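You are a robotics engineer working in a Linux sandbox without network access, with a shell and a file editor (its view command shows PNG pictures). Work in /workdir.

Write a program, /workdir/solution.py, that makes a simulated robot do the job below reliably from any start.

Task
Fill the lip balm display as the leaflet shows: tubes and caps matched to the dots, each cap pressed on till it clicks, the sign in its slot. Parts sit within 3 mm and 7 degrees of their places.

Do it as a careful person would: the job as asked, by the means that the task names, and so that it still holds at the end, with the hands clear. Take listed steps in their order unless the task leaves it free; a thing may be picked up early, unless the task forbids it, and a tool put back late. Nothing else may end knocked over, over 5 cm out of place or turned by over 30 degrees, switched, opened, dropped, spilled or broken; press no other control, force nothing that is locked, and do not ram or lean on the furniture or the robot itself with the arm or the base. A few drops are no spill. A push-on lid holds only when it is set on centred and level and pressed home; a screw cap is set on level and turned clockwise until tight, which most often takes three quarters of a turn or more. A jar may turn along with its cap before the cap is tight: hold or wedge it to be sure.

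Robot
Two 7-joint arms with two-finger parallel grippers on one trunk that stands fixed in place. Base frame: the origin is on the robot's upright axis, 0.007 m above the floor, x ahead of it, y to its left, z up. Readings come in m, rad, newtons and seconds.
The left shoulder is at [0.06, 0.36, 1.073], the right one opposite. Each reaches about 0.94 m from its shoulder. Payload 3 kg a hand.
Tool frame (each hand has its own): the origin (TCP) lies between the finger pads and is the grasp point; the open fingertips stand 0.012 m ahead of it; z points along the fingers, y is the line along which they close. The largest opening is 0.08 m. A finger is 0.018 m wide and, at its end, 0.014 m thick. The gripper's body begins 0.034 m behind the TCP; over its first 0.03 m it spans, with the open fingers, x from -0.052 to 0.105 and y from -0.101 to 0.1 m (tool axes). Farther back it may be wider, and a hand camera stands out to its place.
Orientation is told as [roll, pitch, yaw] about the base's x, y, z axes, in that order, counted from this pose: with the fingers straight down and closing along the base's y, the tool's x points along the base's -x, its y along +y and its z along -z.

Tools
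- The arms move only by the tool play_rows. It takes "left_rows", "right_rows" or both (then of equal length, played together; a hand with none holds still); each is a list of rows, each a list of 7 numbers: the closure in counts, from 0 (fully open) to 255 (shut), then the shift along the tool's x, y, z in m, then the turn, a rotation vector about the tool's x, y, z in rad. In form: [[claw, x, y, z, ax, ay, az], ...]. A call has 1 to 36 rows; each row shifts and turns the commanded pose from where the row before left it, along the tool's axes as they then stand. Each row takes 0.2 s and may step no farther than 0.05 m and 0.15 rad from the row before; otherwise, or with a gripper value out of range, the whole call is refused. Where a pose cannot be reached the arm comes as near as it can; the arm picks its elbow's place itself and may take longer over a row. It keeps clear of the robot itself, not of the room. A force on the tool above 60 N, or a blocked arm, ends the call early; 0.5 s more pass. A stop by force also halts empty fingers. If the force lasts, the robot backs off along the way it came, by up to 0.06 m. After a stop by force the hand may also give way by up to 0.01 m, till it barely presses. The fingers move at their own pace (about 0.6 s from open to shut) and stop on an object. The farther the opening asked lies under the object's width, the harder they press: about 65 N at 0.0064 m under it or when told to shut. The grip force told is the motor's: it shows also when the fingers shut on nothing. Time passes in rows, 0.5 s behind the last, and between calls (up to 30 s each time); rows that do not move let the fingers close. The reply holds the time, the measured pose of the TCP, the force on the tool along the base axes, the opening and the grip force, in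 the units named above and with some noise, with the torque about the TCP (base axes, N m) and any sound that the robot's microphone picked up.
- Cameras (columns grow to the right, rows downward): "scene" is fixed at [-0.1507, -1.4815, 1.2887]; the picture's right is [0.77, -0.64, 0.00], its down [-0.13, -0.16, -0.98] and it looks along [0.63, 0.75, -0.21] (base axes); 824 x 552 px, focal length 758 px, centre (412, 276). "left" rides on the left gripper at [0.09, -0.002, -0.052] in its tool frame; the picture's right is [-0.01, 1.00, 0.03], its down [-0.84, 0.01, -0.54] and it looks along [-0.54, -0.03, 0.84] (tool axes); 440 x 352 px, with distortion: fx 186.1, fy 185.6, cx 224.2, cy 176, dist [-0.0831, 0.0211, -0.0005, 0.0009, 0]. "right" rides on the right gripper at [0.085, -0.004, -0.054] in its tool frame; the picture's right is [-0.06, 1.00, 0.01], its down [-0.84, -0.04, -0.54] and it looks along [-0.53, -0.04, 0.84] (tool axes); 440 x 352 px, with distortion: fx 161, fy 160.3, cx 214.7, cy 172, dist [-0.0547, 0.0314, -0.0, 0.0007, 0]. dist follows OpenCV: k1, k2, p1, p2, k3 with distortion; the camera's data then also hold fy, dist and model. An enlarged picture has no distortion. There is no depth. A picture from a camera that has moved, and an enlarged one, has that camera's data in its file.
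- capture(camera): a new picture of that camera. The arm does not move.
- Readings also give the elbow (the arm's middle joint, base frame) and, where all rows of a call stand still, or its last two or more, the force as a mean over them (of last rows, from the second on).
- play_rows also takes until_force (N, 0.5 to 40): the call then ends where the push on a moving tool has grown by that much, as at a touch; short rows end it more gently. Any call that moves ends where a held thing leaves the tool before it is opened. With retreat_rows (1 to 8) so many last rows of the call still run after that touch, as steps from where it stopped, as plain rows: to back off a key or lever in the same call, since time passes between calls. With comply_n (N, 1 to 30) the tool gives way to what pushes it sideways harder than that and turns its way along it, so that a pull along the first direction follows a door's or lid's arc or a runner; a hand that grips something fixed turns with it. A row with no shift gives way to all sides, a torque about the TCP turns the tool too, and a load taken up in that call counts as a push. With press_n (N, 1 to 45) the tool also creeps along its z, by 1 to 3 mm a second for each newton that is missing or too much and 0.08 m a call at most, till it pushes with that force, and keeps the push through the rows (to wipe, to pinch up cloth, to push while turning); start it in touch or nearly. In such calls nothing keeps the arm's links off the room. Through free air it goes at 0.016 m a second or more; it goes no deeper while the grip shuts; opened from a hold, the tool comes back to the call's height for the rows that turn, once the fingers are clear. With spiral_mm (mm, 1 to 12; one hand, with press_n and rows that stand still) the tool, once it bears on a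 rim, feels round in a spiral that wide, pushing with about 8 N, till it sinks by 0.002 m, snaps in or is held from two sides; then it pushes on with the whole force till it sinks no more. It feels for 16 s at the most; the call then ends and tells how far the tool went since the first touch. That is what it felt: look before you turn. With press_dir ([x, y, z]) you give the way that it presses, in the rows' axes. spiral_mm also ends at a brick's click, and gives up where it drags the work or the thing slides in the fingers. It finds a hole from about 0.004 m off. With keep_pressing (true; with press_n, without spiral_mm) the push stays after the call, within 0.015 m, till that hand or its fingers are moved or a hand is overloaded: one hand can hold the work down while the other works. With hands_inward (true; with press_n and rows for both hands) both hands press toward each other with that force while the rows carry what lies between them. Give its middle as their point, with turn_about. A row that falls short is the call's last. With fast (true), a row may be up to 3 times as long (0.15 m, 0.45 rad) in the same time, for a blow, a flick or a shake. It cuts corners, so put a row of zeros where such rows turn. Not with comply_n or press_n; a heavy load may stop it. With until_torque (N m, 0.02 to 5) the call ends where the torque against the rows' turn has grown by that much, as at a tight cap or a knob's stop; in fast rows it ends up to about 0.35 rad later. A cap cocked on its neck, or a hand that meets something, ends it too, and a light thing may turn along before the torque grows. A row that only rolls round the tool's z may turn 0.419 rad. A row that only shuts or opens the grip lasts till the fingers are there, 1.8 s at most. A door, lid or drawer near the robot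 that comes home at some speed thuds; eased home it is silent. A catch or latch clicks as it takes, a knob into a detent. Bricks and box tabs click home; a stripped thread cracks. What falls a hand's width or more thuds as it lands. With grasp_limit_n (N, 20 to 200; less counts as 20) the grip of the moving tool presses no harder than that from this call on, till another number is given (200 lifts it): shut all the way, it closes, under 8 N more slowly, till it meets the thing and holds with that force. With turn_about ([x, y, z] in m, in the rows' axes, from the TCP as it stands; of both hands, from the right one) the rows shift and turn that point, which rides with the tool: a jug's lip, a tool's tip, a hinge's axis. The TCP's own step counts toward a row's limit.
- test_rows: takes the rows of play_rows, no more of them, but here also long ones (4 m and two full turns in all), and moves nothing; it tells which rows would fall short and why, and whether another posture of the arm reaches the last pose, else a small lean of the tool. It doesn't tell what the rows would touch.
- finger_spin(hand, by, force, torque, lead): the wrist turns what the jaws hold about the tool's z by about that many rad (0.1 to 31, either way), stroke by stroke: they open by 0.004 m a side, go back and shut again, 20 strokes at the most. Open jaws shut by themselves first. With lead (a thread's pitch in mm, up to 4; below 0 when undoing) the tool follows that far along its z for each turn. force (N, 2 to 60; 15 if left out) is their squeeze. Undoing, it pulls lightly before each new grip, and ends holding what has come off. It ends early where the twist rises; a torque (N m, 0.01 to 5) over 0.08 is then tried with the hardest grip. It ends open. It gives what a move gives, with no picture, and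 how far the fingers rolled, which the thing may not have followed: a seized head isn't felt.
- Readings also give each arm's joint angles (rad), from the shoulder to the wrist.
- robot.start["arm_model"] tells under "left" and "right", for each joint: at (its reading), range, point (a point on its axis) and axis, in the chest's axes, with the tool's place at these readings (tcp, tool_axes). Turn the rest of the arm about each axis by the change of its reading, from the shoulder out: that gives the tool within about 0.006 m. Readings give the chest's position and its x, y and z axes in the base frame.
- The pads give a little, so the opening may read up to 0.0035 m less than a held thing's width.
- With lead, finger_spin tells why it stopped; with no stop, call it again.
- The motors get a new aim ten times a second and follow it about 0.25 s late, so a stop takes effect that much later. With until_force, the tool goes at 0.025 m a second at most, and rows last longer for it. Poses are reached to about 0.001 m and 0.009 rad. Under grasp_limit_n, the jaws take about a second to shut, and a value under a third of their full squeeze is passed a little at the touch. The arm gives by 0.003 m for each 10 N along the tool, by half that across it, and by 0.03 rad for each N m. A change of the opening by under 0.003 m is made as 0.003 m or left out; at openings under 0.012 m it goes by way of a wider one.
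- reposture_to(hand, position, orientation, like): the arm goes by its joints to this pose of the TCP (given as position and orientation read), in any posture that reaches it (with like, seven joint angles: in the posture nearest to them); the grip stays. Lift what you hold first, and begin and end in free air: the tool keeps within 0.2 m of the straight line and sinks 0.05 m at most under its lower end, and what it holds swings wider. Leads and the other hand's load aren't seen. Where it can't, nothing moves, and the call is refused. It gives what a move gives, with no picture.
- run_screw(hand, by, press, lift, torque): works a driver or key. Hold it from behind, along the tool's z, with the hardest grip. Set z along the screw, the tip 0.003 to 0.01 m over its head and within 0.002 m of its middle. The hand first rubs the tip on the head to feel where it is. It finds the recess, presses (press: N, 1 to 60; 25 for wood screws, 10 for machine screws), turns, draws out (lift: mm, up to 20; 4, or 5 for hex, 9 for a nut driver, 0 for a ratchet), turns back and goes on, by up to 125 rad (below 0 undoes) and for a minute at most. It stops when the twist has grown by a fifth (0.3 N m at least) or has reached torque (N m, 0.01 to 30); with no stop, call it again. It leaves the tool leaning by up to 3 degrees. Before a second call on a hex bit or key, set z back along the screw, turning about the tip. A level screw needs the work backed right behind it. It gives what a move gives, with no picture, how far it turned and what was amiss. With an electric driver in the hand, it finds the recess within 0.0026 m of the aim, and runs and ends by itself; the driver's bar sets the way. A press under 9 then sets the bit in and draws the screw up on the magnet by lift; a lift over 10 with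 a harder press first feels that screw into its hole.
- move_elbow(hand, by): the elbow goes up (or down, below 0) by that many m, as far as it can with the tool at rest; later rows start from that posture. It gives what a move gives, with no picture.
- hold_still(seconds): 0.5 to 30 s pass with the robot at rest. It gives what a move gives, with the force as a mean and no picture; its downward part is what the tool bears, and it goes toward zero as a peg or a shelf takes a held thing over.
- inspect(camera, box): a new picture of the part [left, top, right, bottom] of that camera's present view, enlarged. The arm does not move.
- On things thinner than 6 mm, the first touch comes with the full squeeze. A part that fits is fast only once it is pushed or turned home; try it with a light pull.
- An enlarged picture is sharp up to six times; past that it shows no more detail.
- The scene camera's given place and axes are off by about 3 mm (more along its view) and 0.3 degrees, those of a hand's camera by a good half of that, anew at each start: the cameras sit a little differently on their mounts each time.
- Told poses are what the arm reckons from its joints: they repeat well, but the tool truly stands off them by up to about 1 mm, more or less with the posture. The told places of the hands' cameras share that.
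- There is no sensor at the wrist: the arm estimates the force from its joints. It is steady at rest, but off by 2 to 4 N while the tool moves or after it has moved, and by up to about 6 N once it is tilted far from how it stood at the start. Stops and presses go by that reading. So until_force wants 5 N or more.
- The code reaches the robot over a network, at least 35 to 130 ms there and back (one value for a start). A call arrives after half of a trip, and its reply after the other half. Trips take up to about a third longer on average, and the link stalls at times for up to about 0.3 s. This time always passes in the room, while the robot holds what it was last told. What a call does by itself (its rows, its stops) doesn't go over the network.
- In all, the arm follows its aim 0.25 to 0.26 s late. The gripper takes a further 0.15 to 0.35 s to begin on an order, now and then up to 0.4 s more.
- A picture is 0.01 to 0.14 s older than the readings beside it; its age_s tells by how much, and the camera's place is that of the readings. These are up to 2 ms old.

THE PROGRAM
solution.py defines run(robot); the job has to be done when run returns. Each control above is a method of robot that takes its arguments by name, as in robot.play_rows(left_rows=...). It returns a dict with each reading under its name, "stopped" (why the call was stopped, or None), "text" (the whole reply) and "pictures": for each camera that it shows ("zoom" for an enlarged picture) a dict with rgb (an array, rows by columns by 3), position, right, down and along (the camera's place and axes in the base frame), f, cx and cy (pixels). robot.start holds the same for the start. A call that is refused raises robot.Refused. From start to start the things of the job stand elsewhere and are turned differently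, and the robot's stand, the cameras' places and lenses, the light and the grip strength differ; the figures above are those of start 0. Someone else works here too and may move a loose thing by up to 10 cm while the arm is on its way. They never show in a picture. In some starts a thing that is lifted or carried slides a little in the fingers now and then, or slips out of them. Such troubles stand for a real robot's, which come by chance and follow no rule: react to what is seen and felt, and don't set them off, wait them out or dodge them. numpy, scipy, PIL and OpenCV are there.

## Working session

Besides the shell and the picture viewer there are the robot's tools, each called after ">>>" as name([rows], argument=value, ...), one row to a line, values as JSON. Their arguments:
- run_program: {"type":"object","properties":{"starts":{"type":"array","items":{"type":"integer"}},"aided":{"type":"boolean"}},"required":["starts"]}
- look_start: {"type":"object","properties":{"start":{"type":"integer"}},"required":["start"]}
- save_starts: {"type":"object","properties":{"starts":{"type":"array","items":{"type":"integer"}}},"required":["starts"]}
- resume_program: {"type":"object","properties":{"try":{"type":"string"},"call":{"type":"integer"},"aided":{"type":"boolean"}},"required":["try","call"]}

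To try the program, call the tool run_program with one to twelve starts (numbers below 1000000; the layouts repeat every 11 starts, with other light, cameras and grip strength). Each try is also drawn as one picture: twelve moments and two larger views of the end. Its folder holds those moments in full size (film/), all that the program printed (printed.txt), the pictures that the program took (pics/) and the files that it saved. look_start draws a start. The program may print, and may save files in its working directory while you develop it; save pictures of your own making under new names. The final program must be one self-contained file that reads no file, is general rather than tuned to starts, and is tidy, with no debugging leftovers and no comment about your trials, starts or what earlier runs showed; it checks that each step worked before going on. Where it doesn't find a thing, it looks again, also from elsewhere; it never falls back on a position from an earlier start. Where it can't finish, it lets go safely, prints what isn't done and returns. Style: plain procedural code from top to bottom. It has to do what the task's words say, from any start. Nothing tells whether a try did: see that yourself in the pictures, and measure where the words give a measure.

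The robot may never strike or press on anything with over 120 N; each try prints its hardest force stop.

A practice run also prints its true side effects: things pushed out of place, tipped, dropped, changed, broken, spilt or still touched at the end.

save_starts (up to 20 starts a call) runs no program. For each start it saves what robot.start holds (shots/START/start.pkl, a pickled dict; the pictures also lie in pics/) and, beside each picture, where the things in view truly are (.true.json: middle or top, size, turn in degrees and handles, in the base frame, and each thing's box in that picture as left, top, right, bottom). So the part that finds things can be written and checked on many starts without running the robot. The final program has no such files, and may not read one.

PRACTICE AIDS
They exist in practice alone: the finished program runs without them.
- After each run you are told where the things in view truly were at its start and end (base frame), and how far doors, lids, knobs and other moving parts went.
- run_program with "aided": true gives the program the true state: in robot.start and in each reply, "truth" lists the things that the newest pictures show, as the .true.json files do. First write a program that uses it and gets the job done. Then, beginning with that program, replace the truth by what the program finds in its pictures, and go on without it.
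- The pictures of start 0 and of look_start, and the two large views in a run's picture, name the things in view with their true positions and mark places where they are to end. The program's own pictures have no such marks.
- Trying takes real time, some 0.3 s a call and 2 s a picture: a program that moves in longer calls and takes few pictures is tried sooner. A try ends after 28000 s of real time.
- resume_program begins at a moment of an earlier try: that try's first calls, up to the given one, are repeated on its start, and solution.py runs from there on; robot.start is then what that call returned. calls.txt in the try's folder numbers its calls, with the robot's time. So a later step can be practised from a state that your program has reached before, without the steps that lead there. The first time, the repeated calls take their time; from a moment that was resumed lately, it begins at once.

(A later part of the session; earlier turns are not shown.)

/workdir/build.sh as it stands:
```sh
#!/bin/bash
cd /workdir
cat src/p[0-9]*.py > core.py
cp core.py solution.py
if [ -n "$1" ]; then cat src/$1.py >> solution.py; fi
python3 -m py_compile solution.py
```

```bash
cd /workdir && cat src/p7_parts.py src/p9_job.py
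```

```text
# ---------------------------------------------------------------- picking up

def look_at(robot, arm, things, margin=0.01):
    """A picture that frames these things, given as pairs (thing, pose)."""
    return look(robot, arm, np.concatenate([placed(pose, bounds_of(thing)) for thing, pose in things]), margin)


def follow(thing, grasp, before):
    """A grasp that was made for a thing's earlier pose, brought to where the thing is now known to be."""
    now = world["loose"][thing]
    point = (0, 0, LENGTH[thing[0]] / 2) if thing == SIGN else in_frame(before, grasp)[0] * UP / size(1)
    was, has_become = (complex(*pose[1][:2, 1 if thing == SIGN else 2]) for pose in (before, now))
    if abs(was) > 0.5:
        grasp = turned_about(grasp, placed(before, point), np.angle(has_become / was) * UP)
    return shifted(grasp, placed(now, point) - placed(before, point))


def mark_bump(arm, width):
    """Count the place of the fingertips as clutter from now on, so that the next grasp is another one."""
    tips = np.array(list(product((-0.006, 0, 0.006), (-width / 2 - 0.007, width / 2 + 0.007), (0.011, 0.013))))
    world["bumps"] += list(arm["at"][0] + tips @ arm["at"][1].T)


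def approach(robot, arm, thing, grasp, width):
    """Bring the open hand down to a grasp, looking twice on the way, and correct it by what is seen."""
    park(robot, other_arm(arm))
    if is_wound_up(arm):
        park(robot, arm)
    arm["claw"] = claw_for(width)
    travel(robot, arm, grasp)
    pose = world["loose"][thing]
    around = pose[0] + 0.03 * UP + corners((-0.08, -0.08, 0), (0.08, 0.08, 0))
    review([look(robot, arm, np.r_[around, placed(pose, bounds_of(thing))])], pose[0])
    grasp, pose = follow(thing, grasp, pose), world["loose"][thing]
    if clearance(arm, grasp, width, obstacles(pose[0], thing)) < 0.5 * MM:
        raise RuntimeError(f"there is no room for the hand at the {named(thing)}")
    heights = arm["aim"][0][2] - 0.01, grasp[0][2] + 0.06, grasp[0][2] + 0.03
    move(robot, arm, [raised_to(arm, grasp, height) for height in heights], 0.03)
    view = look_at(robot, arm, [(thing, pose)], 0.015)
    seen, share = fit_resting([view], thing, pose, 0.005)
    arm["in_doubt"] = share < 0.6 or not is_upright(pose)
    if share > 0.4:
        world["loose"][thing] = seen
    elif thing == SIGN or presence([view], thing, pose) is not None:
        raise RuntimeError(f"the {named(thing)} is not under the hand")
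    grasp = follow(thing, grasp, pose)
    play(robot, arm, [(arm["aim"][0] + (grasp[0] - arm["at"][0]) * (1, 1, 0) - 0.004 * UP, grasp[1])], still=1)
    if lower_till_touch(robot, arm, arm["aim"][0][2] - grasp[0][2], 8) and arm["at"][0][2] > grasp[0][2] + 3 * MM:
        mark_bump(arm, width)
        raise RuntimeError(f"the hand met something on its way down to the {named(thing)}")


def let_go(robot, arm, width):
    arm["held"] = None
    set_fingers(robot, arm, width)


def grip(robot, arm, thing, in_hand):
    """Shut the fingers and check that the thing is between them."""
    open_width = arm["width"]
    if thing == SIGN:
        # Shut briskly, so that the tipping sign has no time to sink between the pads.
        set_fingers(robot, arm, 0.0, grasp_limit_n=200)
    set_fingers(robot, arm, 0.0, grasp_limit_n=22)
    least, most = (0.3 * MM, 0.009) if thing == SIGN else span_of(thing, in_hand) + np.array([-0.005, 0.002])
    if not least < arm["width"] < most:
        mark_bump(arm, open_width)
        let_go(robot, arm, open_width)
        raise RuntimeError(f"the fingers did not close on the {named(thing)}")
    arm.update(held=thing, in_hand=in_hand)


def take(robot, arm, part):
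    """Grip the part, which centres and straightens it between the pads, and lift it."""
    pose = in_frame(arm["at"], world["loose"][part])
    axis = unit(pose[1][:, 2] * ((0, 1, 0) if is_by_ends(pose) else (1, 0, 1)))
    foot = middle_of(part, pose) * (1, 0, 1) - size(LENGTH[part[0]] / 2) * axis
    grip(robot, arm, part, (foot, axes_along(axis)))
    del world["loose"][part]
    move(robot, arm, [shifted(arm["aim"], 0.03 * UP)], 0.006)


def neighbours(part):
    """The loose parts that may be in the way at a part or at its place, nearest first."""
    places = np.array([middle_of(part, world["loose"][part]), seat_of(part)[0]])
    distances = {other: np.linalg.norm((middle_of(other, pose) - places)[:, :2], axis=1).min()
                 for other, pose in world["loose"].items() if other not in (part, SIGN)}
    return sorted((other for other in distances if distances[other] < 0.11), key=distances.get)


def choose_pick(candidates):
    """Which part to pick up and how: (cost, arm, pose, part, whether it goes straight to its place).

    A part goes by way of the mat if no one grasp serves for the whole way.  If no candidate can be grasped at all,
    a neighbour is put aside.
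    """
    plans = []
    for part in candidates:
        upright, relays = is_upright(world["loose"][part]), world["relayed"].count(part)
        plans.append((*plan_part(part, [(0, seat_of(part))]), part, True))
        if plans[-1][0] > 6:
            goals = [(cost + 20 * relays * (is_upright(goal) == upright), goal) for cost, goal in mat_goals(part)]
            plans.append((*plan_part(part, goals[:1] if upright else goals), part, False))
        if min(plan[0] for plan in plans) < (4 + 8 * bool(relays) if upright else 40):
            break
    for part in neighbours(candidates[0]):
        if min(plan[0] for plan in plans) == np.inf and world["relayed"].count(part) < 2:
            plans.append((*plan_part(part, mat_goals(part)), part, False))
    return min(plans, key=lambda plan: plan[0])


def pick_part(robot, candidates):
    """Pick up one of these parts.  Fallen ones and those that were put down on the way come first."""
    cost, arm, grasp, part, direct = choose_pick(
        sorted(candidates, key=lambda each: (is_upright(world["loose"][each]), each not in world["relayed"])))
    if cost == np.inf:
        raise RuntimeError("no grasp was found for the " + " or the ".join(named(each) for each in candidates))
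    approach(robot, arm, part, grasp, span_of(part, in_frame(grasp, world["loose"][part])) + PICK_SPARE)
    arm["tries_left"] = 2 if direct else 0
    take(robot, arm, part)


# ---------------------------------------------------------------- putting in tubes and caps

def measure_in_hand(arm, view):
    """Find how a part sits between the pads, which may have let it slide.  Returns whether it was seen."""
    thing, hidden = arm["held"], hidden_test(arm["held"])
    before = from_frame(view["tool"], arm["in_hand"])
    pads, axes = view["tool"][0] + PAD_MIDDLE * MM * view["tool"][1][:, 2], view["tool"][1]

    def adjusted(pose, numbers):
        return shifted(turned_about(pose, pads, numbers[3] * axes[:, 1]), axes @ numbers[:3])

    # A cap is so short that a swing looks much like a shift; it is only reckoned with when there is a reason.
    swings = (0, -8, 8, -20, 20) if thing[0] == "tube" or arm["in_doubt"] else (0,)
    results = []
    for swing, slide in product(swings, (0, 3.5, 7, 12, -5)):
        start = adjusted(before, (0, 0, slide * MM, swing * DEG))
        spread = (2 if arm["in_doubt"] else 0.6) * MM, 0.5 * MM, 2 * MM, 0.08 if swing else 0.004
        numbers, share, _ = fit_outline([view], lambda n, _: outline_of(thing, adjusted(start, n), view, start),
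                                        spread, 0.003, hidden)
        results.append((share - 0.25 * (swing != 0), adjusted(start, numbers)))
        if share > 0.75:
            break
    share, pose = max(results, key=lambda each: each[0])
    if share > 0.3:
        arm["in_hand"] = in_frame(view["tool"], pose)
    return share > 0.3


def straight_over(arm, point):
    """The tool's pose that brings the held part upright with its lower end at this point."""
    axes = arm["aim"][1]
    axis = axes @ arm["in_hand"][1][:, 2]
    if angle_between(axis, UP) > 1.2 * DEG:
        axes = rotation_between(axis, UP) @ axes
    return point - axes @ arm["in_hand"][0], axes


def carry_over(robot, arm, goals):
    """Carry the held part to above the best of the goals.  Returns that goal and the tool's pose for it."""
    part = arm["held"]
    _, goal, tool = best_goal(arm, part, arm["in_hand"], goals, around_goal(part, goals[0][1]))
    if tool is None:
        raise RuntimeError(f"the {named(part)} cannot be put in place as it is held")
    park(robot, other_arm(arm))
    travel(robot, arm, tool)
    return goal, tool


def check_stand(view):
    """Measure the stand anew.  Returns whether it is still where the hand was sent for it."""
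    gone = follow_stand([view])
    if gone is None:
        raise RuntimeError("the stand is not seen")
    return gone < 0.008


def measure_standing(view, thing):
    """The pose of a tube or a cap in the display, where it may lean a little."""
    start = shifted(seat_of(thing), (thing[0] == "cap") * size(CAP_PROUD) * UP)
    pose, share = fit_pose([view], thing, start, (0.6 * MM, 0.6 * MM, 2 * MM), (0.02, 0.02, 0), 0.005)
    if share > 0.35 and is_in_place(thing, pose):
        return pose
    if world["missed"].count(thing) < 2:
        world["missed"].append(thing)
        world["done"].discard(thing)
        raise RuntimeError(f"the {named(thing)} is not seen in its place")
    return start


def mouth_of(thing, view=None):
    """Where a part's lower end goes in: the hole's mouth for a tube, the top of its tube for a cap."""
    tube = "tube", thing[1]
    if thing == tube:
        return placed(world["stand"], HOLES[thing[1]])
    return placed(measure_standing(view, tube) if view else seat_of(tube), (0, 0, TUBE_LENGTH))


def line_up(robot, arm):
    """Hold the part just over its hole or tube, correcting by sight.  Returns that mouth's place."""
    thing, tube = arm["held"], ("tube", arm["held"][1])
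    for _ in range(3):
        move(robot, arm, [straight_over(arm, mouth_of(thing) + 0.008 * UP)], 0.03)
        view = look_at(robot, arm, [(STAND, world["stand"]), (thing, held_pose(arm))], 0.0)
        if not check_stand(view):
            raise RuntimeError("the stand has moved")
        if thing != tube:
            view = look_at(robot, arm, [(thing, held_pose(arm)), (tube, seat_of(tube))], 0.004)
        if not measure_in_hand(arm, view):
            raise RuntimeError(f"the {named(thing)} is not seen in the hand")
        mouth = mouth_of(thing, view)
        off = mouth - held_pose(arm)[0]
        if angle_between(held_pose(arm)[1][:, 2], UP) < 2.5 * DEG and -0.012 < off[2] < -0.004:
            break
    for _ in range(2):
        off = mouth - held_pose(arm)[0]
        if np.linalg.norm(off[:2]) > 0.2 * MM:
            play(robot, arm, [shifted(arm["aim"], off * (1, 1, 0) - 1.6 * MM * UP)], still=2)
    return mouth


def push_in(robot, arm, mouth, depth):
    """Lower the held part till it touches.  Returns whether it went in below the mouth by about this depth."""
    for force in (6, 10):
        lower_till_touch(robot, arm, held_pose(arm)[0][2] - mouth[2] + depth + 4 * MM, force)
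        reached = mouth[2] - held_pose(arm)[0][2]
        if reached < 2 * MM or reached > depth - 2.5 * MM:
            break
    return reached > depth - 5 * MM


def feel_in(robot, arm):
    """Search for the opening in a small spiral under a light push."""
    play(robot, arm, [], still=3, press_n=9, spiral_mm=3, press_dir=(-UP @ arm["aim"][1]).tolist())
    arm["aim"] = arm["at"][0], arm["aim"][1]


def fit_part(robot, arm):
    """Put the held tube into its hole, or the held cap on its tube, and let go."""
    thing = arm["held"]
    for _ in range(3):
        carry_over(robot, arm, [(0, seat_of(thing))])
        view = look_at(robot, arm, [(STAND, world["stand"]), (thing, held_pose(arm))])
        measure_in_hand(arm, view)
        if check_stand(view):
            break
    review([view], seat_of(thing)[0])
    depth = size(HOLE_DEPTH if thing[0] == "tube" else TUBE_LENGTH - TUBE_BODY - CAP_PROUD)
    for attempt in range(4):
        mouth, clicks = line_up(robot, arm), world["clicks"]
        if push_in(robot, arm, mouth, depth):
            break
        if attempt:
            feel_in(robot, arm)
            if push_in(robot, arm, mouth, depth):
                break
        rise(robot, arm, max(mouth[2] - held_pose(arm)[0][2], 0) + 0.01)
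        arm["in_doubt"] = True
    else:
        raise RuntimeError(f"the {named(thing)} would not go in")
    let_go(robot, arm, span_of(thing, arm["in_hand"]) + RELEASE_SPARE)
    world["done"].add(thing)
    if world["clicks"] > clicks:
        world["clicked"].add(thing)
    rise(robot, arm, 0.035)
    if is_finished(thing):
        confirm_seated(robot, arm, thing)


def confirm_seated(robot, arm, thing):
    """Look whether a tube or cap is down in its place.  Returns its pose."""
    return measure_standing(look_at(robot, arm, [(thing, seat_of(thing))], 0.018), thing)


def press_cap(robot, cap):
    """Press a cap down with the shut fingertips, harder in stages, till it clicks."""
    _, arm, tool = plan_press(cap)
    if tool is None:
        raise RuntimeError(f"the {named(cap)} cannot be reached for pressing")
    park(robot, other_arm(arm))
    arm["claw"], above = claw_for(size(2 * CAP_RADIUS) + RELEASE_SPARE), shifted(tool, 0.03 * UP)
    shift, turning = in_frame(arm["aim"], above)
    if np.linalg.norm(shift) > 0.03 or Rotation.from_matrix(turning).magnitude() > 0.3:
        travel(robot, arm, tool)
    move(robot, arm, [above], 0.03)
    top = (0, 0, CAP_LENGTH)
    tool = shifted(tool, placed(confirm_seated(robot, arm, cap), top) - placed(seat_of(cap), top))
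    arm["claw"], clicks = 255, world["clicks"]
    move(robot, arm, [above, above, shifted(tool, 0.004 * UP)], 0.01)
    if arm["width"] > 3 * MM:
        set_fingers(robot, arm, 0.0)
    if not lower_till_touch(robot, arm, 0.018, 6):
        raise RuntimeError(f"the fingertips missed the {named(cap)}")
    start, down = arm["aim"], (-UP @ arm["aim"][1]).tolist()
    for force in (13, 21, 29, 37, 45, 45, None):
        if world["clicks"] > clicks:
            break
        # The arm bends under the load, which would carry the fingertips aside.
        steady = shifted(arm["aim"], (start[0] - arm["at"][0]) * (1, 1, 0))
        if force is None:
            play(robot, arm, [shifted(steady, -0.006 * UP)], 0.001, still=2)
        elif play(robot, arm, [steady], still=2, press_n=force, press_dir=down):
            break
    eased = shifted(start, 0.8 * MM * max(arm["force"][2], 0) * UP)
    play(robot, arm, [eased, shifted(eased, 0.03 * UP)], 0.012, still=2)
    if world["clicks"] == clicks:
        raise RuntimeError(f"the {named(cap)} did not click")
    world["clicked"].add(cap)


def set_down(robot, arm):
    """Stand the held part on a free place of the mat, or lay it there if the grasp allows no more, and let go."""
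    part = arm["held"]
    goal, tool = carry_over(robot, arm, mat_goals(part))
    if is_upright(goal):
        for height, margin in ((0.009, 0.03), (0.005, 0.015)):
            measure_in_hand(arm, look_at(robot, arm, [(part, held_pose(arm))], margin))
            move(robot, arm, [straight_over(arm, goal[0] + height * UP)], 0.03)
    else:
        move(robot, arm, [shifted(tool, 0.012 * UP)], 0.03)
    for force in (5, 8):
        lower_till_touch(robot, arm, lowest(part, held_pose(arm)) - world["mat"] + 0.005, force)
        if lowest(part, held_pose(arm)) < world["mat"] + 2 * MM:
            break
    world["loose"][part] = np.r_[held_pose(arm)[0][:2], goal[0][2]], goal[1]
    world["relayed"].append(part)
    world["surveyed"] = is_upright(goal) and not (arm["in_doubt"] and part[0] == "cap")
    let_go(robot, arm, span_of(part, arm["in_hand"]) + PICK_SPARE)
    rise(robot, arm, 0.035)


# ---------------------------------------------------------------- the job

def is_finished(thing):
    return thing in world["done"] and (thing[0] != "cap" or thing in world["clicked"])


def unfinished():
    """What is still to do in each of the leaflet's steps, leaving out the steps that are complete."""
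    steps = [[thing for thing in step if not is_finished(thing)] for step in LEAFLET_STEPS]
    return [step for step in steps if step]


def work_on(robot, things):
    """Take one of these things a stage further toward its place."""
    holder = next((arm for arm in arms.values() if arm["held"]), None)
    unpressed = [thing for thing in things if thing in world["done"]]
    found = [thing for thing in things if thing in world["loose"]]
    if holder and holder["held"] == SIGN:
        at_slot, _ = best_lean(holder, holder["in_hand"], obstacles(seat_of(SIGN)[0], SIGN))
        if at_slot > least_slot_cost() + HANDOVER_COST:
            hand_over(robot, holder)
        else:
            insert_sign(robot, holder)
            confirm_sign(robot, other_arm(holder))
    elif holder and holder["held"] in things and holder["tries_left"]:
        holder["tries_left"] -= 1
        fit_part(robot, holder)
    elif holder:
        set_down(robot, holder)
    elif unpressed:
        press_cap(robot, unpressed[0])
    elif found == [SIGN]:
        pick_sign(robot)
    elif found:
        pick_part(robot, sorted(found, key=lambda thing: thing not in world["relayed"]))
    else:
        raise RuntimeError("not found: " + ", ".join(named(thing) for thing in things))


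def draw_back(robot):
    """Lift both hands and take them back from the work."""
    for arm in sorted(arms.values(), key=lambda each: each["at"][0][0]):
        try:
            park(robot, arm)
        except (RuntimeError, robot.Refused) as trouble:
            print("Trouble while drawing back:", trouble)


def run(robot):
    # The mat's height and the kit's scale begin as rough guesses, which the first survey replaces.
    world.update(mat=0.75, scale=1.0, stand=None, surveyed=False, far=0.0, clicks=0,
                 loose={}, done=set(), clicked=set(), relayed=[], missed=[], bumps=[])
    start_arms(robot)
    fewest_left, stages, troubles = np.inf, 0, 0
    while stages < 40 and troubles < 10:
        try:
            if not world["surveyed"]:
                for arm in arms.values():
                    if not arm["camera_shift"].any() and not arm["held"]:
                        calibrate_camera(robot, arm)
                survey(robot)
            if not unfinished():
                break
            work_on(robot, unfinished()[0])
        except (RuntimeError, robot.Refused) as trouble:
            print("Trouble:", trouble)
            world["surveyed"], troubles = False, troubles + 1
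            draw_back(robot)
        stages += 1
        if sum(map(len, unfinished())) < fewest_left:
            fewest_left, stages, troubles = sum(map(len, unfinished())), 0, 0
    for arm in arms.values():
        try:
            if arm["held"] == SIGN:
                stand_sign_down(robot, arm)
            elif arm["held"]:
                set_down(robot, arm)
        except (RuntimeError, robot.Refused) as trouble:
            print("Trouble while setting down:", trouble)
    draw_back(robot)
    missing = [named(thing) for step in unfinished() for thing in step]
    print("Not done: " + ", ".join(missing) if missing else "The display is filled.")
```

```bash
cd /workdir && ./build.sh && wc -l solution.py && cp -r src src_bak8 && df -h /workdir | tail -1
```

```text
2070 solution.py
/dev/vda        252G  3.2G   79G   4% /
```

>>> run_program(starts=[47,48,49,50,51,52,53,54,55,56,57])

```text
start 47: the program ran to its end; ended at 668 s after 444 calls; force stops 0; side effects: none; picture: runs/030_start47/film.png
truly, at the start (base frame, m): lip balm display stand middle [0.766, 0.146, 0.768], turned -104.0 degrees; open lip balm tube middle [0.812, 0.296, 0.77], turned -9.0 degrees; open lip balm tube middle [0.797, 0.347, 0.77], turned -14.0 degrees; open lip balm tube middle [0.758, 0.278, 0.77], turned -57.0 degrees; open lip balm tube middle [0.796, 0.375, 0.77], turned 63.0 degrees; open lip balm tube middle [0.716, 0.385, 0.77], turned -31.0 degrees; open lip balm tube middle [0.73, 0.328, 0.77], turned 132.0 degrees; open lip balm tube middle [0.793, 0.423, 0.77], turned -102.0 degrees; header sign middle [0.866, -0.101, 0.781], turned 105.0 degrees; lip balm cap middle [0.749, -0.086, 0.75], turned -110.0 degrees; lip balm cap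 middle [0.838, -0.078, 0.75], turned 151.0 degrees; lip balm cap middle [0.827, -0.112, 0.75], turned -169.0 degrees; lip balm cap middle [0.825, -0.033, 0.75], turned -74.0 degrees; lip balm cap middle [0.755, -0.155, 0.75], turned 165.0 degrees; lip balm cap middle [0.83, -0.15, 0.75], turned 38.0 degrees; lip balm cap middle [0.742, -0.056, 0.75], turned 103.0 degrees
truly, at the end (base frame, m): lip balm display stand middle [0.774, 0.146, 0.768], turned -103.0 degrees; open lip balm tube middle [0.797, 0.203, 0.795], turned 12.0 degrees; open lip balm tube middle [0.788, 0.163, 0.795], turned 7.0 degrees; open lip balm tube middle [0.779, 0.124, 0.795], turned -67.0 degrees; open lip balm tube middle [0.77, 0.085, 0.795], turned 45.0 degrees; open lip balm tube middle [0.753, 0.192, 0.781], turned 0.0 degrees; open lip balm tube middle [0.743, 0.153, 0.781], turned -167.0 degrees; open lip balm tube middle [0.735, 0.113, 0.781], turned -52.0 degrees; header sign middle [0.816, 0.135, 0.819], turned 77.0 degrees; lip balm cap middle [0.797, 0.203, 0.821], turned -129.0 degrees; lip balm cap middle [0.788, 0.163, 0.821], turned 133.0 degrees; lip balm cap middle [0.779, 0.124, 0.821], turned -119.0 degrees; lip balm cap middle [0.77, 0.085, 0.821], turned -58.0 degrees; lip balm cap middle [0.753, 0.192, 0.807], turned 175.0 degrees; lip balm cap middle [0.743, 0.153, 0.807], turned 48.0 degrees; lip balm cap middle [0.735, 0.113, 0.807], turned 154.0 degrees
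The display is filled.

start 48: the program ran to its end; ended at 393 s after 246 calls; force stops 0; side effects: none; picture: runs/030_start48/film.png
truly, at the start (base frame, m): lip balm display stand middle [0.789, -0.059, 0.768], turned -88.0 degrees; open lip balm tube middle [0.775, 0.138, 0.77], turned 13.0 degrees; open lip balm tube middle [0.836, 0.195, 0.77], turned -87.0 degrees; open lip balm tube middle [0.835, 0.128, 0.77], turned 104.0 degrees; open lip balm tube middle [0.791, 0.224, 0.77], turned 121.0 degrees; open lip balm tube middle [0.826, 0.099, 0.77], turned -141.0 degrees; open lip balm tube middle [0.846, 0.243, 0.77], turned 126.0 degrees; open lip balm tube middle [0.747, 0.11, 0.77], turned 33.0 degrees; header sign middle [0.851, -0.303, 0.781], turned 84.0 degrees; lip balm cap middle [0.784, -0.276, 0.75], turned 54.0 degrees; lip balm cap middle [0.774, -0.344, 0.75], turned -77.0 degrees; lip balm cap middle [0.73, -0.301, 0.75], turned -96.0 degrees; lip balm cap middle [0.737, -0.222, 0.75], turned -64.0 degrees; lip balm cap middle [0.724, -0.357, 0.75], turned 82.0 degrees; lip balm cap middle [0.783, -0.385, 0.75], turned 115.0 degrees; lip balm cap middle [0.807, -0.226, 0.75], turned 74.0 degrees
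truly, at the end (base frame, m): lip balm display stand middle [0.789, -0.059, 0.768], turned -88.0 degrees; open lip balm tube middle [0.795, 0.002, 0.795], turned -17.0 degrees; open lip balm tube middle [0.798, -0.038, 0.795], turned -147.0 degrees; open lip balm tube middle [0.835, 0.128, 0.77], turned 104.0 degrees; open lip balm tube middle [0.791, 0.224, 0.77], turned 121.0 degrees; open lip balm tube middle [0.826, 0.099, 0.77], turned -141.0 degrees; open lip balm tube middle [0.846, 0.243, 0.77], turned 126.0 degrees; open lip balm tube middle [0.747, 0.11, 0.77], turned 33.0 degrees; header sign middle [0.851, -0.303, 0.781], turned 84.0 degrees; lip balm cap middle [0.784, -0.276, 0.75], turned 54.0 degrees; lip balm cap middle [0.774, -0.344, 0.75], turned -77.0 degrees; lip balm cap middle [0.73, -0.301, 0.75], turned -96.0 degrees; lip balm cap middle [0.737, -0.222, 0.75], turned -64.0 degrees; lip balm cap middle [0.724, -0.357, 0.75], turned 82.0 degrees; lip balm cap middle [0.783, -0.385, 0.75], turned 115.0 degrees; lip balm cap middle [0.807, -0.226, 0.75], turned 74.0 degrees
Trouble: the red cap is no longer where it was
Trouble: the red cap is no longer where it was
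Trouble: the orange cap is no longer where it was
Trouble: the orange cap is no longer where it was
Trouble: the yellow cap is no longer where it was
Trouble: the yellow cap is no longer where it was
Trouble: the green cap is no longer where it was
Trouble: the blue cap is no longer where it was
Trouble: the green cap is no longer where it was
Trouble: the blue cap is no longer where it was
Not done: yellow tube, green tube, red cap, orange cap, yellow cap, green cap, blue tube, purple tube, pink tube, blue cap, purple cap, pink cap, sign

start 49: the program ran to its end; ended at 1294 s after 816 calls; force stops 0; side effects: none; picture: runs/030_start49/film.png
truly, at the start (base frame, m): lip balm display stand middle [0.806, 0.038, 0.778], turned -108.0 degrees; open lip balm tube middle [0.803, 0.223, 0.781], turned 99.0 degrees; open lip balm tube middle [0.753, 0.185, 0.781], turned -32.0 degrees; open lip balm tube middle [0.806, 0.336, 0.781], turned 117.0 degrees; open lip balm tube middle [0.824, 0.18, 0.781], turned 97.0 degrees; open lip balm tube middle [0.745, 0.255, 0.781], turned 178.0 degrees; open lip balm tube middle [0.826, 0.277, 0.781], turned -143.0 degrees; open lip balm tube middle [0.766, 0.303, 0.781], turned -157.0 degrees; header sign middle [0.865, -0.219, 0.792], turned 90.0 degrees; lip balm cap middle [0.793, -0.163, 0.76], turned -117.0 degrees; lip balm cap middle [0.821, -0.142, 0.76], turned 30.0 degrees; lip balm cap middle [0.801, -0.25, 0.76], turned -165.0 degrees; lip balm cap middle [0.746, -0.151, 0.76], turned -77.0 degrees; lip balm cap middle [0.727, -0.203, 0.76], turned -132.0 degrees; lip balm cap middle [0.82, -0.297, 0.76], turned 11.0 degrees; lip balm cap middle [0.756, -0.264, 0.76], turned -61.0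 degrees
truly, at the end (base frame, m): lip balm display stand middle [0.81, 0.038, 0.778], turned -108.0 degrees; open lip balm tube middle [0.838, 0.094, 0.806], turned 99.0 degrees; open lip balm tube middle [0.825, 0.055, 0.806], turned -121.0 degrees; open lip balm tube middle [0.813, 0.016, 0.806], turned 107.0 degrees; open lip balm tube middle [0.8, -0.023, 0.806], turned 47.0 degrees; open lip balm tube middle [0.792, 0.087, 0.792], turned -142.0 degrees; open lip balm tube middle [0.78, 0.048, 0.792], turned -84.0 degrees; open lip balm tube middle [0.767, 0.009, 0.792], turned -97.0 degrees; header sign middle [0.782, -0.291, 0.752], turned 133.0 degrees; lip balm cap middle [0.838, 0.094, 0.832], turned 63.0 degrees; lip balm cap middle [0.825, 0.055, 0.832], turned 123.0 degrees; lip balm cap middle [0.813, 0.016, 0.832], turned -146.0 degrees; lip balm cap middle [0.8, -0.023, 0.832], turned -168.0 degrees; lip balm cap middle [0.792, 0.087, 0.818], turned -171.0 degrees; lip balm cap middle [0.78, 0.048, 0.818], turned -37.0 degrees; lip balm cap middle [0.767, 0.009, 0.818], turned -90.0 degrees
Trouble: the green cap is not under the hand
Trouble: the sign is no longer between the fingers
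Trouble: not found: sign
Trouble: not found: sign
Trouble: not found: sign
Trouble: not found: sign
Trouble: not found: sign
Trouble: not found: sign
Trouble: not found: sign
Trouble: not found: sign
Trouble: not found: sign
Not done: sign

start 50: the program ran to its end; ended at 797 s after 504 calls; force stops 0; side effects: none; picture: runs/030_start50/film.png
truly, at the start (base frame, m): lip balm display stand middle [0.785, 0.104, 0.767], turned -103.0 degrees; open lip balm tube middle [0.808, 0.308, 0.77], turned -42.0 degrees; open lip balm tube middle [0.805, 0.412, 0.77], turned 148.0 degrees; open lip balm tube middle [0.729, 0.369, 0.77], turned 146.0 degrees; open lip balm tube middle [0.801, 0.278, 0.77], turned -171.0 degrees; open lip balm tube middle [0.73, 0.318, 0.77], turned -125.0 degrees; open lip balm tube middle [0.734, 0.42, 0.77], turned -43.0 degrees; open lip balm tube middle [0.775, 0.385, 0.77], turned 174.0 degrees; header sign middle [0.887, -0.112, 0.781], turned 93.0 degrees; lip balm cap middle [0.825, -0.069, 0.748], turned -64.0 degrees; lip balm cap middle [0.753, -0.18, 0.748], turned -54.0 degrees; lip balm cap middle [0.779, -0.103, 0.748], turned 154.0 degrees; lip balm cap middle [0.803, -0.04, 0.748], turned 104.0 degrees; lip balm cap middle [0.751, -0.061, 0.748], turned 144.0 degrees; lip balm cap middle [0.812, -0.178, 0.748], turned -101.0 degrees; lip balm cap middle [0.806, -0.125, 0.748], turned -167.0 degrees
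truly, at the end (base frame, m): lip balm display stand middle [0.785, 0.105, 0.767], turned -103.0 degrees; open lip balm tube middle [0.809, 0.164, 0.796], turned 18.0 degrees; open lip balm tube middle [0.8, 0.123, 0.796], turned 79.0 degrees; open lip balm tube middle [0.79, 0.082, 0.796], turned 97.0 degrees; open lip balm tube middle [0.781, 0.041, 0.796], turned 179.0 degrees; open lip balm tube middle [0.763, 0.153, 0.781], turned 95.0 degrees; open lip balm tube middle [0.754, 0.112, 0.781], turned 7.0 degrees; open lip balm tube middle [0.744, 0.071, 0.781], turned -126.0 degrees; header sign middle [0.833, 0.094, 0.821], turned 77.0 degrees; lip balm cap middle [0.809, 0.164, 0.823], turned 61.0 degrees; lip balm cap middle [0.8, 0.123, 0.823], turned 56.0 degrees; lip balm cap middle [0.79, 0.082, 0.823], turned -166.0 degrees; lip balm cap middle [0.781, 0.041, 0.823], turned 124.0 degrees; lip balm cap middle [0.763, 0.153, 0.808], turned 124.0 degrees; lip balm cap middle [0.754, 0.112, 0.808], turned -131.0 degrees; lip balm cap middle [0.744, 0.071, 0.808], turned 174.0 degrees
Trouble: the yellow cap is not seen in its place
Trouble: the yellow cap is not seen in its place
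The display is filled.

start 51: the program ran to its end; ended at 696 s after 453 calls; force stops 0; side effects: none; picture: runs/030_start51/film.png
truly, at the start (base frame, m): lip balm display stand middle [0.779, -0.002, 0.771], turned -77.0 degrees; open lip balm tube middle [0.77, 0.301, 0.773], turned 19.0 degrees; open lip balm tube middle [0.831, 0.223, 0.773], turned 135.0 degrees; open lip balm tube middle [0.816, 0.264, 0.773], turned -124.0 degrees; open lip balm tube middle [0.769, 0.251, 0.773], turned -51.0 degrees; open lip balm tube middle [0.763, 0.222, 0.773], turned 151.0 degrees; open lip balm tube middle [0.83, 0.172, 0.773], turned 88.0 degrees; open lip balm tube middle [0.817, 0.306, 0.773], turned 150.0 degrees; header sign middle [0.881, -0.231, 0.785], turned 88.0 degrees; lip balm cap middle [0.725, -0.224, 0.752], turned -6.0 degrees; lip balm cap middle [0.723, -0.276, 0.752], turned -68.0 degrees; lip balm cap middle [0.75, -0.15, 0.752], turned -78.0 degrees; lip balm cap middle [0.796, -0.292, 0.752], turned 21.0 degrees; lip balm cap middle [0.814, -0.269, 0.752], turned 102.0 degrees; lip balm cap middle [0.806, -0.15, 0.752], turned -61.0 degrees; lip balm cap middle [0.8, -0.189, 0.752], turned -128.0 degrees
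truly, at the end (base frame, m): lip balm display stand middle [0.779, -0.002, 0.771], turned -77.0 degrees; open lip balm tube middle [0.774, 0.063, 0.8], turned 49.0 degrees; open lip balm tube middle [0.784, 0.021, 0.8], turned 145.0 degrees; open lip balm tube middle [0.794, -0.021, 0.8], turned -65.0 degrees; open lip balm tube middle [0.804, -0.063, 0.8], turned 8.0 degrees; open lip balm tube middle [0.737, 0.032, 0.785], turned 41.0 degrees; open lip balm tube middle [0.747, -0.009, 0.785], turned 78.0 degrees; open lip balm tube middle [0.757, -0.051, 0.785], turned 109.0 degrees; header sign middle [0.827, 0.01, 0.825], turned 103.0 degrees; lip balm cap middle [0.774, 0.063, 0.827], turned -7.0 degrees; lip balm cap middle [0.784, 0.021, 0.827], turned -58.0 degrees; lip balm cap middle [0.794, -0.021, 0.827], turned -75.0 degrees; lip balm cap middle [0.804, -0.063, 0.827], turned 31.0 degrees; lip balm cap middle [0.737, 0.032, 0.812], turned 72.0 degrees; lip balm cap middle [0.747, -0.009, 0.812], turned -130.0 degrees; lip balm cap middle [0.757, -0.051, 0.812], turned -116.0 degrees
Trouble: the orange cap is no longer where it was
Trouble: the orange cap is no longer where it was
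The display is filled.

start 52: the program ran to its end; ended at 736 s after 450 calls; force stops 0; side effects: none; picture: runs/030_start52/film.png
truly, at the start (base frame, m): lip balm display stand middle [0.806, 0.076, 0.766], turned -69.0 degrees; open lip balm tube middle [0.74, 0.222, 0.769], turned -2.0 degrees; open lip balm tube middle [0.805, 0.33, 0.769], turned -77.0 degrees; open lip balm tube middle [0.769, 0.251, 0.769], turned 163.0 degrees; open lip balm tube middle [0.813, 0.268, 0.769], turned 147.0 degrees; open lip balm tube middle [0.8, 0.209, 0.769], turned 143.0 degrees; open lip balm tube middle [0.82, 0.298, 0.769], turned -81.0 degrees; open lip balm tube middle [0.778, 0.302, 0.769], turned -102.0 degrees; header sign middle [0.904, -0.166, 0.78], turned 93.0 degrees; lip balm cap middle [0.761, -0.209, 0.748], turned 176.0 degrees; lip balm cap middle [0.819, -0.113, 0.748], turned 91.0 degrees; lip balm cap middle [0.837, -0.269, 0.748], turned 179.0 degrees; lip balm cap middle [0.802, -0.195, 0.748], turned -119.0 degrees; lip balm cap middle [0.75, -0.17, 0.748], turned -117.0 degrees; lip balm cap middle [0.823, -0.169, 0.748], turned -154.0 degrees; lip balm cap middle [0.754, -0.133, 0.748], turned 101.0 degrees
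truly, at the end (base frame, m): lip balm display stand middle [0.806, 0.076, 0.766], turned -69.0 degrees; open lip balm tube middle [0.793, 0.136, 0.794], turned 98.0 degrees; open lip balm tube middle [0.808, 0.098, 0.794], turned -7.0 degrees; open lip balm tube middle [0.822, 0.06, 0.794], turned -107.0 degrees; open lip balm tube middle [0.837, 0.022, 0.794], turned -150.0 degrees; open lip balm tube middle [0.762, 0.104, 0.78], turned 44.0 degrees; open lip balm tube middle [0.777, 0.066, 0.78], turned -61.0 degrees; open lip balm tube middle [0.791, 0.027, 0.78], turned -162.0 degrees; header sign middle [0.848, 0.092, 0.818], turned 111.0 degrees; lip balm cap middle [0.793, 0.136, 0.819], turned -115.0 degrees; lip balm cap middle [0.808, 0.098, 0.819], turned -169.0 degrees; lip balm cap middle [0.822, 0.06, 0.819], turned -141.0 degrees; lip balm cap middle [0.837, 0.022, 0.819], turned -148.0 degrees; lip balm cap middle [0.762, 0.104, 0.806], turned -140.0 degrees; lip balm cap middle [0.777, 0.066, 0.806], turned -135.0 degrees; lip balm cap middle [0.791, 0.027, 0.806], turned 101.0 degrees
Trouble: the purple cap is no longer where it was
The display is filled.

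start 53: the program ran to its end; ended at 557 s after 376 calls; force stops 0; side effects: none; picture: runs/030_start53/film.png
truly, at the start (base frame, m): lip balm display stand middle [0.779, -0.052, 0.782], turned -107.0 degrees; open lip balm tube middle [0.823, 0.117, 0.785], turned 73.0 degrees; open lip balm tube middle [0.763, 0.122, 0.785], turned 154.0 degrees; open lip balm tube middle [0.835, 0.266, 0.785], turned 154.0 degrees; open lip balm tube middle [0.813, 0.24, 0.785], turned -121.0 degrees; open lip balm tube middle [0.767, 0.267, 0.785], turned 63.0 degrees; open lip balm tube middle [0.767, 0.197, 0.785], turned -86.0 degrees; open lip balm tube middle [0.839, 0.15, 0.785], turned -178.0 degrees; header sign middle [0.839, -0.284, 0.796], turned 80.0 degrees; lip balm cap middle [0.707, -0.257, 0.763], turned -56.0 degrees; lip balm cap middle [0.796, -0.339, 0.763], turned -27.0 degrees; lip balm cap middle [0.727, -0.3, 0.763], turned -110.0 degrees; lip balm cap middle [0.777, -0.196, 0.763], turned -134.0 degrees; lip balm cap middle [0.798, -0.259, 0.763], turned 153.0 degrees; lip balm cap middle [0.766, -0.3, 0.763], turned 96.0 degrees; lip balm cap middle [0.722, -0.203, 0.763], turned -75.0 degrees
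truly, at the end (base frame, m): lip balm display stand middle [0.779, -0.052, 0.782], turned -107.0 degrees; open lip balm tube middle [0.807, 0.006, 0.811], turned 12.0 degrees; open lip balm tube middle [0.794, -0.034, 0.811], turned 154.0 degrees; open lip balm tube middle [0.781, -0.075, 0.811], turned 55.0 degrees; open lip balm tube middle [0.77, -0.115, 0.811], turned -141.0 degrees; open lip balm tube middle [0.759, -0.003, 0.796], turned 93.0 degrees; open lip balm tube middle [0.748, -0.043, 0.796], turned -16.0 degrees; open lip balm tube middle [0.736, -0.084, 0.796], turned -126.0 degrees; header sign middle [0.824, -0.066, 0.836], turned 74.0 degrees; lip balm cap middle [0.807, 0.006, 0.837], turned -96.0 degrees; lip balm cap middle [0.794, -0.034, 0.837], turned 21.0 degrees; lip balm cap middle [0.781, -0.075, 0.837], turned -80.0 degrees; lip balm cap middle [0.77, -0.115, 0.837], turned -14.0 degrees; lip balm cap middle [0.759, -0.003, 0.823], turned 134.0 degrees; lip balm cap middle [0.748, -0.043, 0.823], turned 85.0 degrees; lip balm cap middle [0.736, -0.084, 0.823], turned -115.0 degrees
The display is filled.

start 54: the program ran to its end; ended at 609 s after 414 calls; force stops 0; side effects: none; picture: runs/030_start54/film.png
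truly, at the start (base frame, m): lip balm display stand middle [0.777, 0.019, 0.777], turned -93.0 degrees; open lip balm tube middle [0.769, 0.311, 0.779], turned -154.0 degrees; open lip balm tube middle [0.834, 0.335, 0.779], turned 172.0 degrees; open lip balm tube middle [0.822, 0.212, 0.779], turned 94.0 degrees; open lip balm tube middle [0.747, 0.257, 0.779], turned -43.0 degrees; open lip balm tube middle [0.744, 0.222, 0.779], turned -17.0 degrees; open lip balm tube middle [0.831, 0.26, 0.779], turned -1.0 degrees; open lip balm tube middle [0.806, 0.181, 0.779], turned -158.0 degrees; header sign middle [0.897, -0.224, 0.791], turned 91.0 degrees; lip balm cap middle [0.802, -0.211, 0.757], turned 132.0 degrees; lip balm cap middle [0.738, -0.256, 0.757], turned -71.0 degrees; lip balm cap middle [0.802, -0.267, 0.757], turned 45.0 degrees; lip balm cap middle [0.733, -0.165, 0.757], turned 13.0 degrees; lip balm cap middle [0.808, -0.296, 0.757], turned 85.0 degrees; lip balm cap middle [0.801, -0.166, 0.757], turned -36.0 degrees; lip balm cap middle [0.747, -0.214, 0.757], turned -36.0 degrees
truly, at the end (base frame, m): lip balm display stand middle [0.777, 0.019, 0.777], turned -93.0 degrees; open lip balm tube middle [0.791, 0.084, 0.806], turned -123.0 degrees; open lip balm tube middle [0.789, 0.041, 0.806], turned 173.0 degrees; open lip balm tube middle [0.787, -0.002, 0.806], turned 134.0 degrees; open lip balm tube middle [0.785, -0.046, 0.806], turned -33.0 degrees; open lip balm tube middle [0.747, 0.065, 0.791], turned -137.0 degrees; open lip balm tube middle [0.744, 0.021, 0.791], turned 69.0 degrees; open lip balm tube middle [0.742, -0.023, 0.791], turned 162.0 degrees; header sign middle [0.822, 0.016, 0.832], turned 87.0 degrees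; lip balm cap middle [0.791, 0.084, 0.834], turned 123.0 degrees; lip balm cap middle [0.789, 0.041, 0.834], turned -80.0 degrees; lip balm cap middle [0.787, -0.002, 0.834], turned 166.0 degrees; lip balm cap middle [0.785, -0.046, 0.834], turned 4.0 degrees; lip balm cap middle [0.747, 0.065, 0.819], turned 65.0 degrees; lip balm cap middle [0.744, 0.021, 0.819], turned -45.0 degrees; lip balm cap middle [0.742, -0.023, 0.819], turned -66.0 degrees
The display is filled.

start 55: the program ran to its end; ended at 1015 s after 811 calls; force stops 0; side effects: none; picture: runs/030_start55/film.png
truly, at the start (base frame, m): lip balm display stand middle [0.767, -0.03, 0.771], turned -112.0 degrees; open lip balm tube middle [0.774, 0.243, 0.773], turned -137.0 degrees; open lip balm tube middle [0.762, 0.142, 0.773], turned -21.0 degrees; open lip balm tube middle [0.752, 0.208, 0.773], turned -92.0 degrees; open lip balm tube middle [0.822, 0.182, 0.773], turned -41.0 degrees; open lip balm tube middle [0.851, 0.2, 0.773], turned 37.0 degrees; open lip balm tube middle [0.821, 0.139, 0.773], turned 179.0 degrees; open lip balm tube middle [0.846, 0.29, 0.773], turned -151.0 degrees; header sign middle [0.831, -0.288, 0.785], turned 85.0 degrees; lip balm cap middle [0.778, -0.325, 0.752], turned -119.0 degrees; lip balm cap middle [0.763, -0.206, 0.752], turned -35.0 degrees; lip balm cap middle [0.713, -0.217, 0.752], turned 14.0 degrees; lip balm cap middle [0.74, -0.354, 0.752], turned -17.0 degrees; lip balm cap middle [0.777, -0.242, 0.752], turned 148.0 degrees; lip balm cap middle [0.698, -0.308, 0.752], turned -150.0 degrees; lip balm cap middle [0.693, -0.27, 0.752], turned -51.0 degrees
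truly, at the end (base frame, m): lip balm display stand middle [0.767, -0.029, 0.771], turned -112.0 degrees; open lip balm tube middle [0.801, 0.027, 0.8], turned -87.0 degrees; open lip balm tube middle [0.785, -0.013, 0.8], turned -31.0 degrees; open lip balm tube middle [0.769, -0.053, 0.8], turned -103.0 degrees; open lip balm tube middle [0.752, -0.092, 0.8], turned -161.0 degrees; open lip balm tube middle [0.753, 0.023, 0.785], turned 27.0 degrees; open lip balm tube middle [0.737, -0.017, 0.785], turned -122.0 degrees; open lip balm tube middle [0.72, -0.056, 0.785], turned -101.0 degrees; header sign middle [0.862, -0.312, 0.75], turned 84.0 degrees; lip balm cap middle [0.801, 0.027, 0.827], turned -130.0 degrees; lip balm cap middle [0.785, -0.013, 0.827], turned 65.0 degrees; lip balm cap middle [0.769, -0.053, 0.827], turned 25.0 degrees; lip balm cap middle [0.752, -0.092, 0.827], turned 3.0 degrees; lip balm cap middle [0.753, 0.023, 0.812], turned 158.0 degrees; lip balm cap middle [0.737, -0.017, 0.812], turned 146.0 degrees; lip balm cap middle [0.72, -0.056, 0.812], turned -91.0 degrees
Trouble: the purple cap is no longer between the fingers
Trouble: the sign is no longer between the fingers
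Trouble: not found: sign
Trouble: not found: sign
Trouble: not found: sign
Trouble: not found: sign
Trouble: not found: sign
Trouble: not found: sign
Trouble: not found: sign
Trouble: not found: sign
Trouble: not found: sign
Not done: sign

start 56: the program ran to its end; ended at 581 s after 382 calls; force stops 0; side effects: none; picture: runs/030_start56/film.png
truly, at the start (base frame, m): lip balm display stand middle [0.787, -0.039, 0.786], turned -98.0 degrees; open lip balm tube middle [0.794, 0.172, 0.789], turned 98.0 degrees; open lip balm tube middle [0.839, 0.158, 0.789], turned -33.0 degrees; open lip balm tube middle [0.757, 0.129, 0.789], turned 79.0 degrees; open lip balm tube middle [0.818, 0.133, 0.789], turned 124.0 degrees; open lip balm tube middle [0.829, 0.277, 0.789], turned -45.0 degrees; open lip balm tube middle [0.846, 0.187, 0.789], turned 54.0 degrees; open lip balm tube middle [0.782, 0.236, 0.789], turned -155.0 degrees; header sign middle [0.872, -0.28, 0.8], turned 86.0 degrees; lip balm cap middle [0.733, -0.292, 0.768], turned -12.0 degrees; lip balm cap middle [0.793, -0.263, 0.768], turned 147.0 degrees; lip balm cap middle [0.815, -0.284, 0.768], turned -39.0 degrees; lip balm cap middle [0.801, -0.331, 0.768], turned -44.0 degrees; lip balm cap middle [0.812, -0.215, 0.768], turned 47.0 degrees; lip balm cap middle [0.741, -0.205, 0.768], turned -52.0 degrees; lip balm cap middle [0.751, -0.338, 0.768], turned 105.0 degrees
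truly, at the end (base frame, m): lip balm display stand middle [0.786, -0.039, 0.786], turned -98.0 degrees; open lip balm tube middle [0.804, 0.021, 0.814], turned 128.0 degrees; open lip balm tube middle [0.799, -0.02, 0.814], turned -144.0 degrees; open lip balm tube middle [0.792, -0.061, 0.814], turned 99.0 degrees; open lip balm tube middle [0.786, -0.102, 0.814], turned 93.0 degrees; open lip balm tube middle [0.761, 0.007, 0.8], turned -6.0 degrees; open lip balm tube middle [0.754, -0.035, 0.8], turned 134.0 degrees; open lip balm tube middle [0.748, -0.075, 0.8], turned 125.0 degrees; header sign middle [0.831, -0.045, 0.839], turned 82.0 degrees; lip balm cap middle [0.804, 0.021, 0.84], turned -32.0 degrees; lip balm cap middle [0.799, -0.02, 0.84], turned -153.0 degrees; lip balm cap middle [0.792, -0.061, 0.84], turned 40.0 degrees; lip balm cap middle [0.786, -0.102, 0.84], turned -24.0 degrees; lip balm cap middle [0.761, 0.007, 0.826], turned 87.0 degrees; lip balm cap middle [0.754, -0.035, 0.826], turned -75.0 degrees; lip balm cap middle [0.748, -0.075, 0.826], turned 82.0 degrees
The display is filled.

start 57: the program ran to its end; ended at 686 s after 464 calls; force stops 0; side effects: none; picture: runs/030_start57/film.png
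truly, at the start (base frame, m): lip balm display stand middle [0.781, -0.066, 0.779], turned -86.0 degrees; open lip balm tube middle [0.83, 0.206, 0.781], turned 36.0 degrees; open lip balm tube middle [0.777, 0.201, 0.781], turned 22.0 degrees; open lip balm tube middle [0.752, 0.128, 0.781], turned -92.0 degrees; open lip balm tube middle [0.762, 0.245, 0.781], turned 90.0 degrees; open lip balm tube middle [0.836, 0.166, 0.781], turned -56.0 degrees; open lip balm tube middle [0.872, 0.232, 0.781], turned 47.0 degrees; open lip balm tube middle [0.841, 0.094, 0.781], turned 68.0 degrees; header sign middle [0.871, -0.317, 0.793], turned 85.0 degrees; lip balm cap middle [0.804, -0.244, 0.759], turned -143.0 degrees; lip balm cap middle [0.784, -0.379, 0.759], turned 60.0 degrees; lip balm cap middle [0.734, -0.291, 0.759], turned 77.0 degrees; lip balm cap middle [0.789, -0.289, 0.759], turned 2.0 degrees; lip balm cap middle [0.762, -0.337, 0.759], turned 62.0 degrees; lip balm cap middle [0.76, -0.252, 0.759], turned 116.0 degrees; lip balm cap middle [0.813, -0.33, 0.759], turned -159.0 degrees
truly, at the end (base frame, m): lip balm display stand middle [0.781, -0.066, 0.779], turned -86.0 degrees; open lip balm tube middle [0.788, 0.0, 0.808], turned -44.0 degrees; open lip balm tube middle [0.79, -0.043, 0.808], turned 32.0 degrees; open lip balm tube middle [0.793, -0.086, 0.808], turned -92.0 degrees; open lip balm tube middle [0.796, -0.13, 0.808], turned 40.0 degrees; open lip balm tube middle [0.745, -0.024, 0.793], turned -16.0 degrees; open lip balm tube middle [0.747, -0.068, 0.793], turned 37.0 degrees; open lip balm tube middle [0.75, -0.112, 0.793], turned 148.0 degrees; header sign middle [0.827, -0.062, 0.834], turned 94.0 degrees; lip balm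 cap middle [0.788, 0.0, 0.836], turned 86.0 degrees; lip balm cap middle [0.79, -0.043, 0.836], turned 150.0 degrees; lip balm cap middle [0.793, -0.086, 0.836], turned 124.0 degrees; lip balm cap middle [0.796, -0.13, 0.836], turned 72.0 degrees; lip balm cap middle [0.745, -0.024, 0.821], turned 29.0 degrees; lip balm cap middle [0.747, -0.068, 0.821], turned 105.0 degrees; lip balm cap middle [0.75, -0.112, 0.821], turned -139.0 degrees
Trouble: the blue cap is not under the hand
The display is filled.
```

```bash
cd /workdir; ls runs/030_start49 | head; ls runs/030_start49/pics | wc -l; grep -n "" runs/030_start49/calls.txt | sed -n 1,5p; grep -n -i "left the\|slip\|thud" runs/030_start49/calls.txt runs/030_start55/calls.txt | cut -c1-300
```

```text
calls.txt
film
film.png
pics
printed.txt
solution.py
768
1:1 2.4 s play_rows
2:2 2.5 s inspect
3:3 5.0 s play_rows
4:4 5.1 s inspect
5:5 7.6 s play_rows
```

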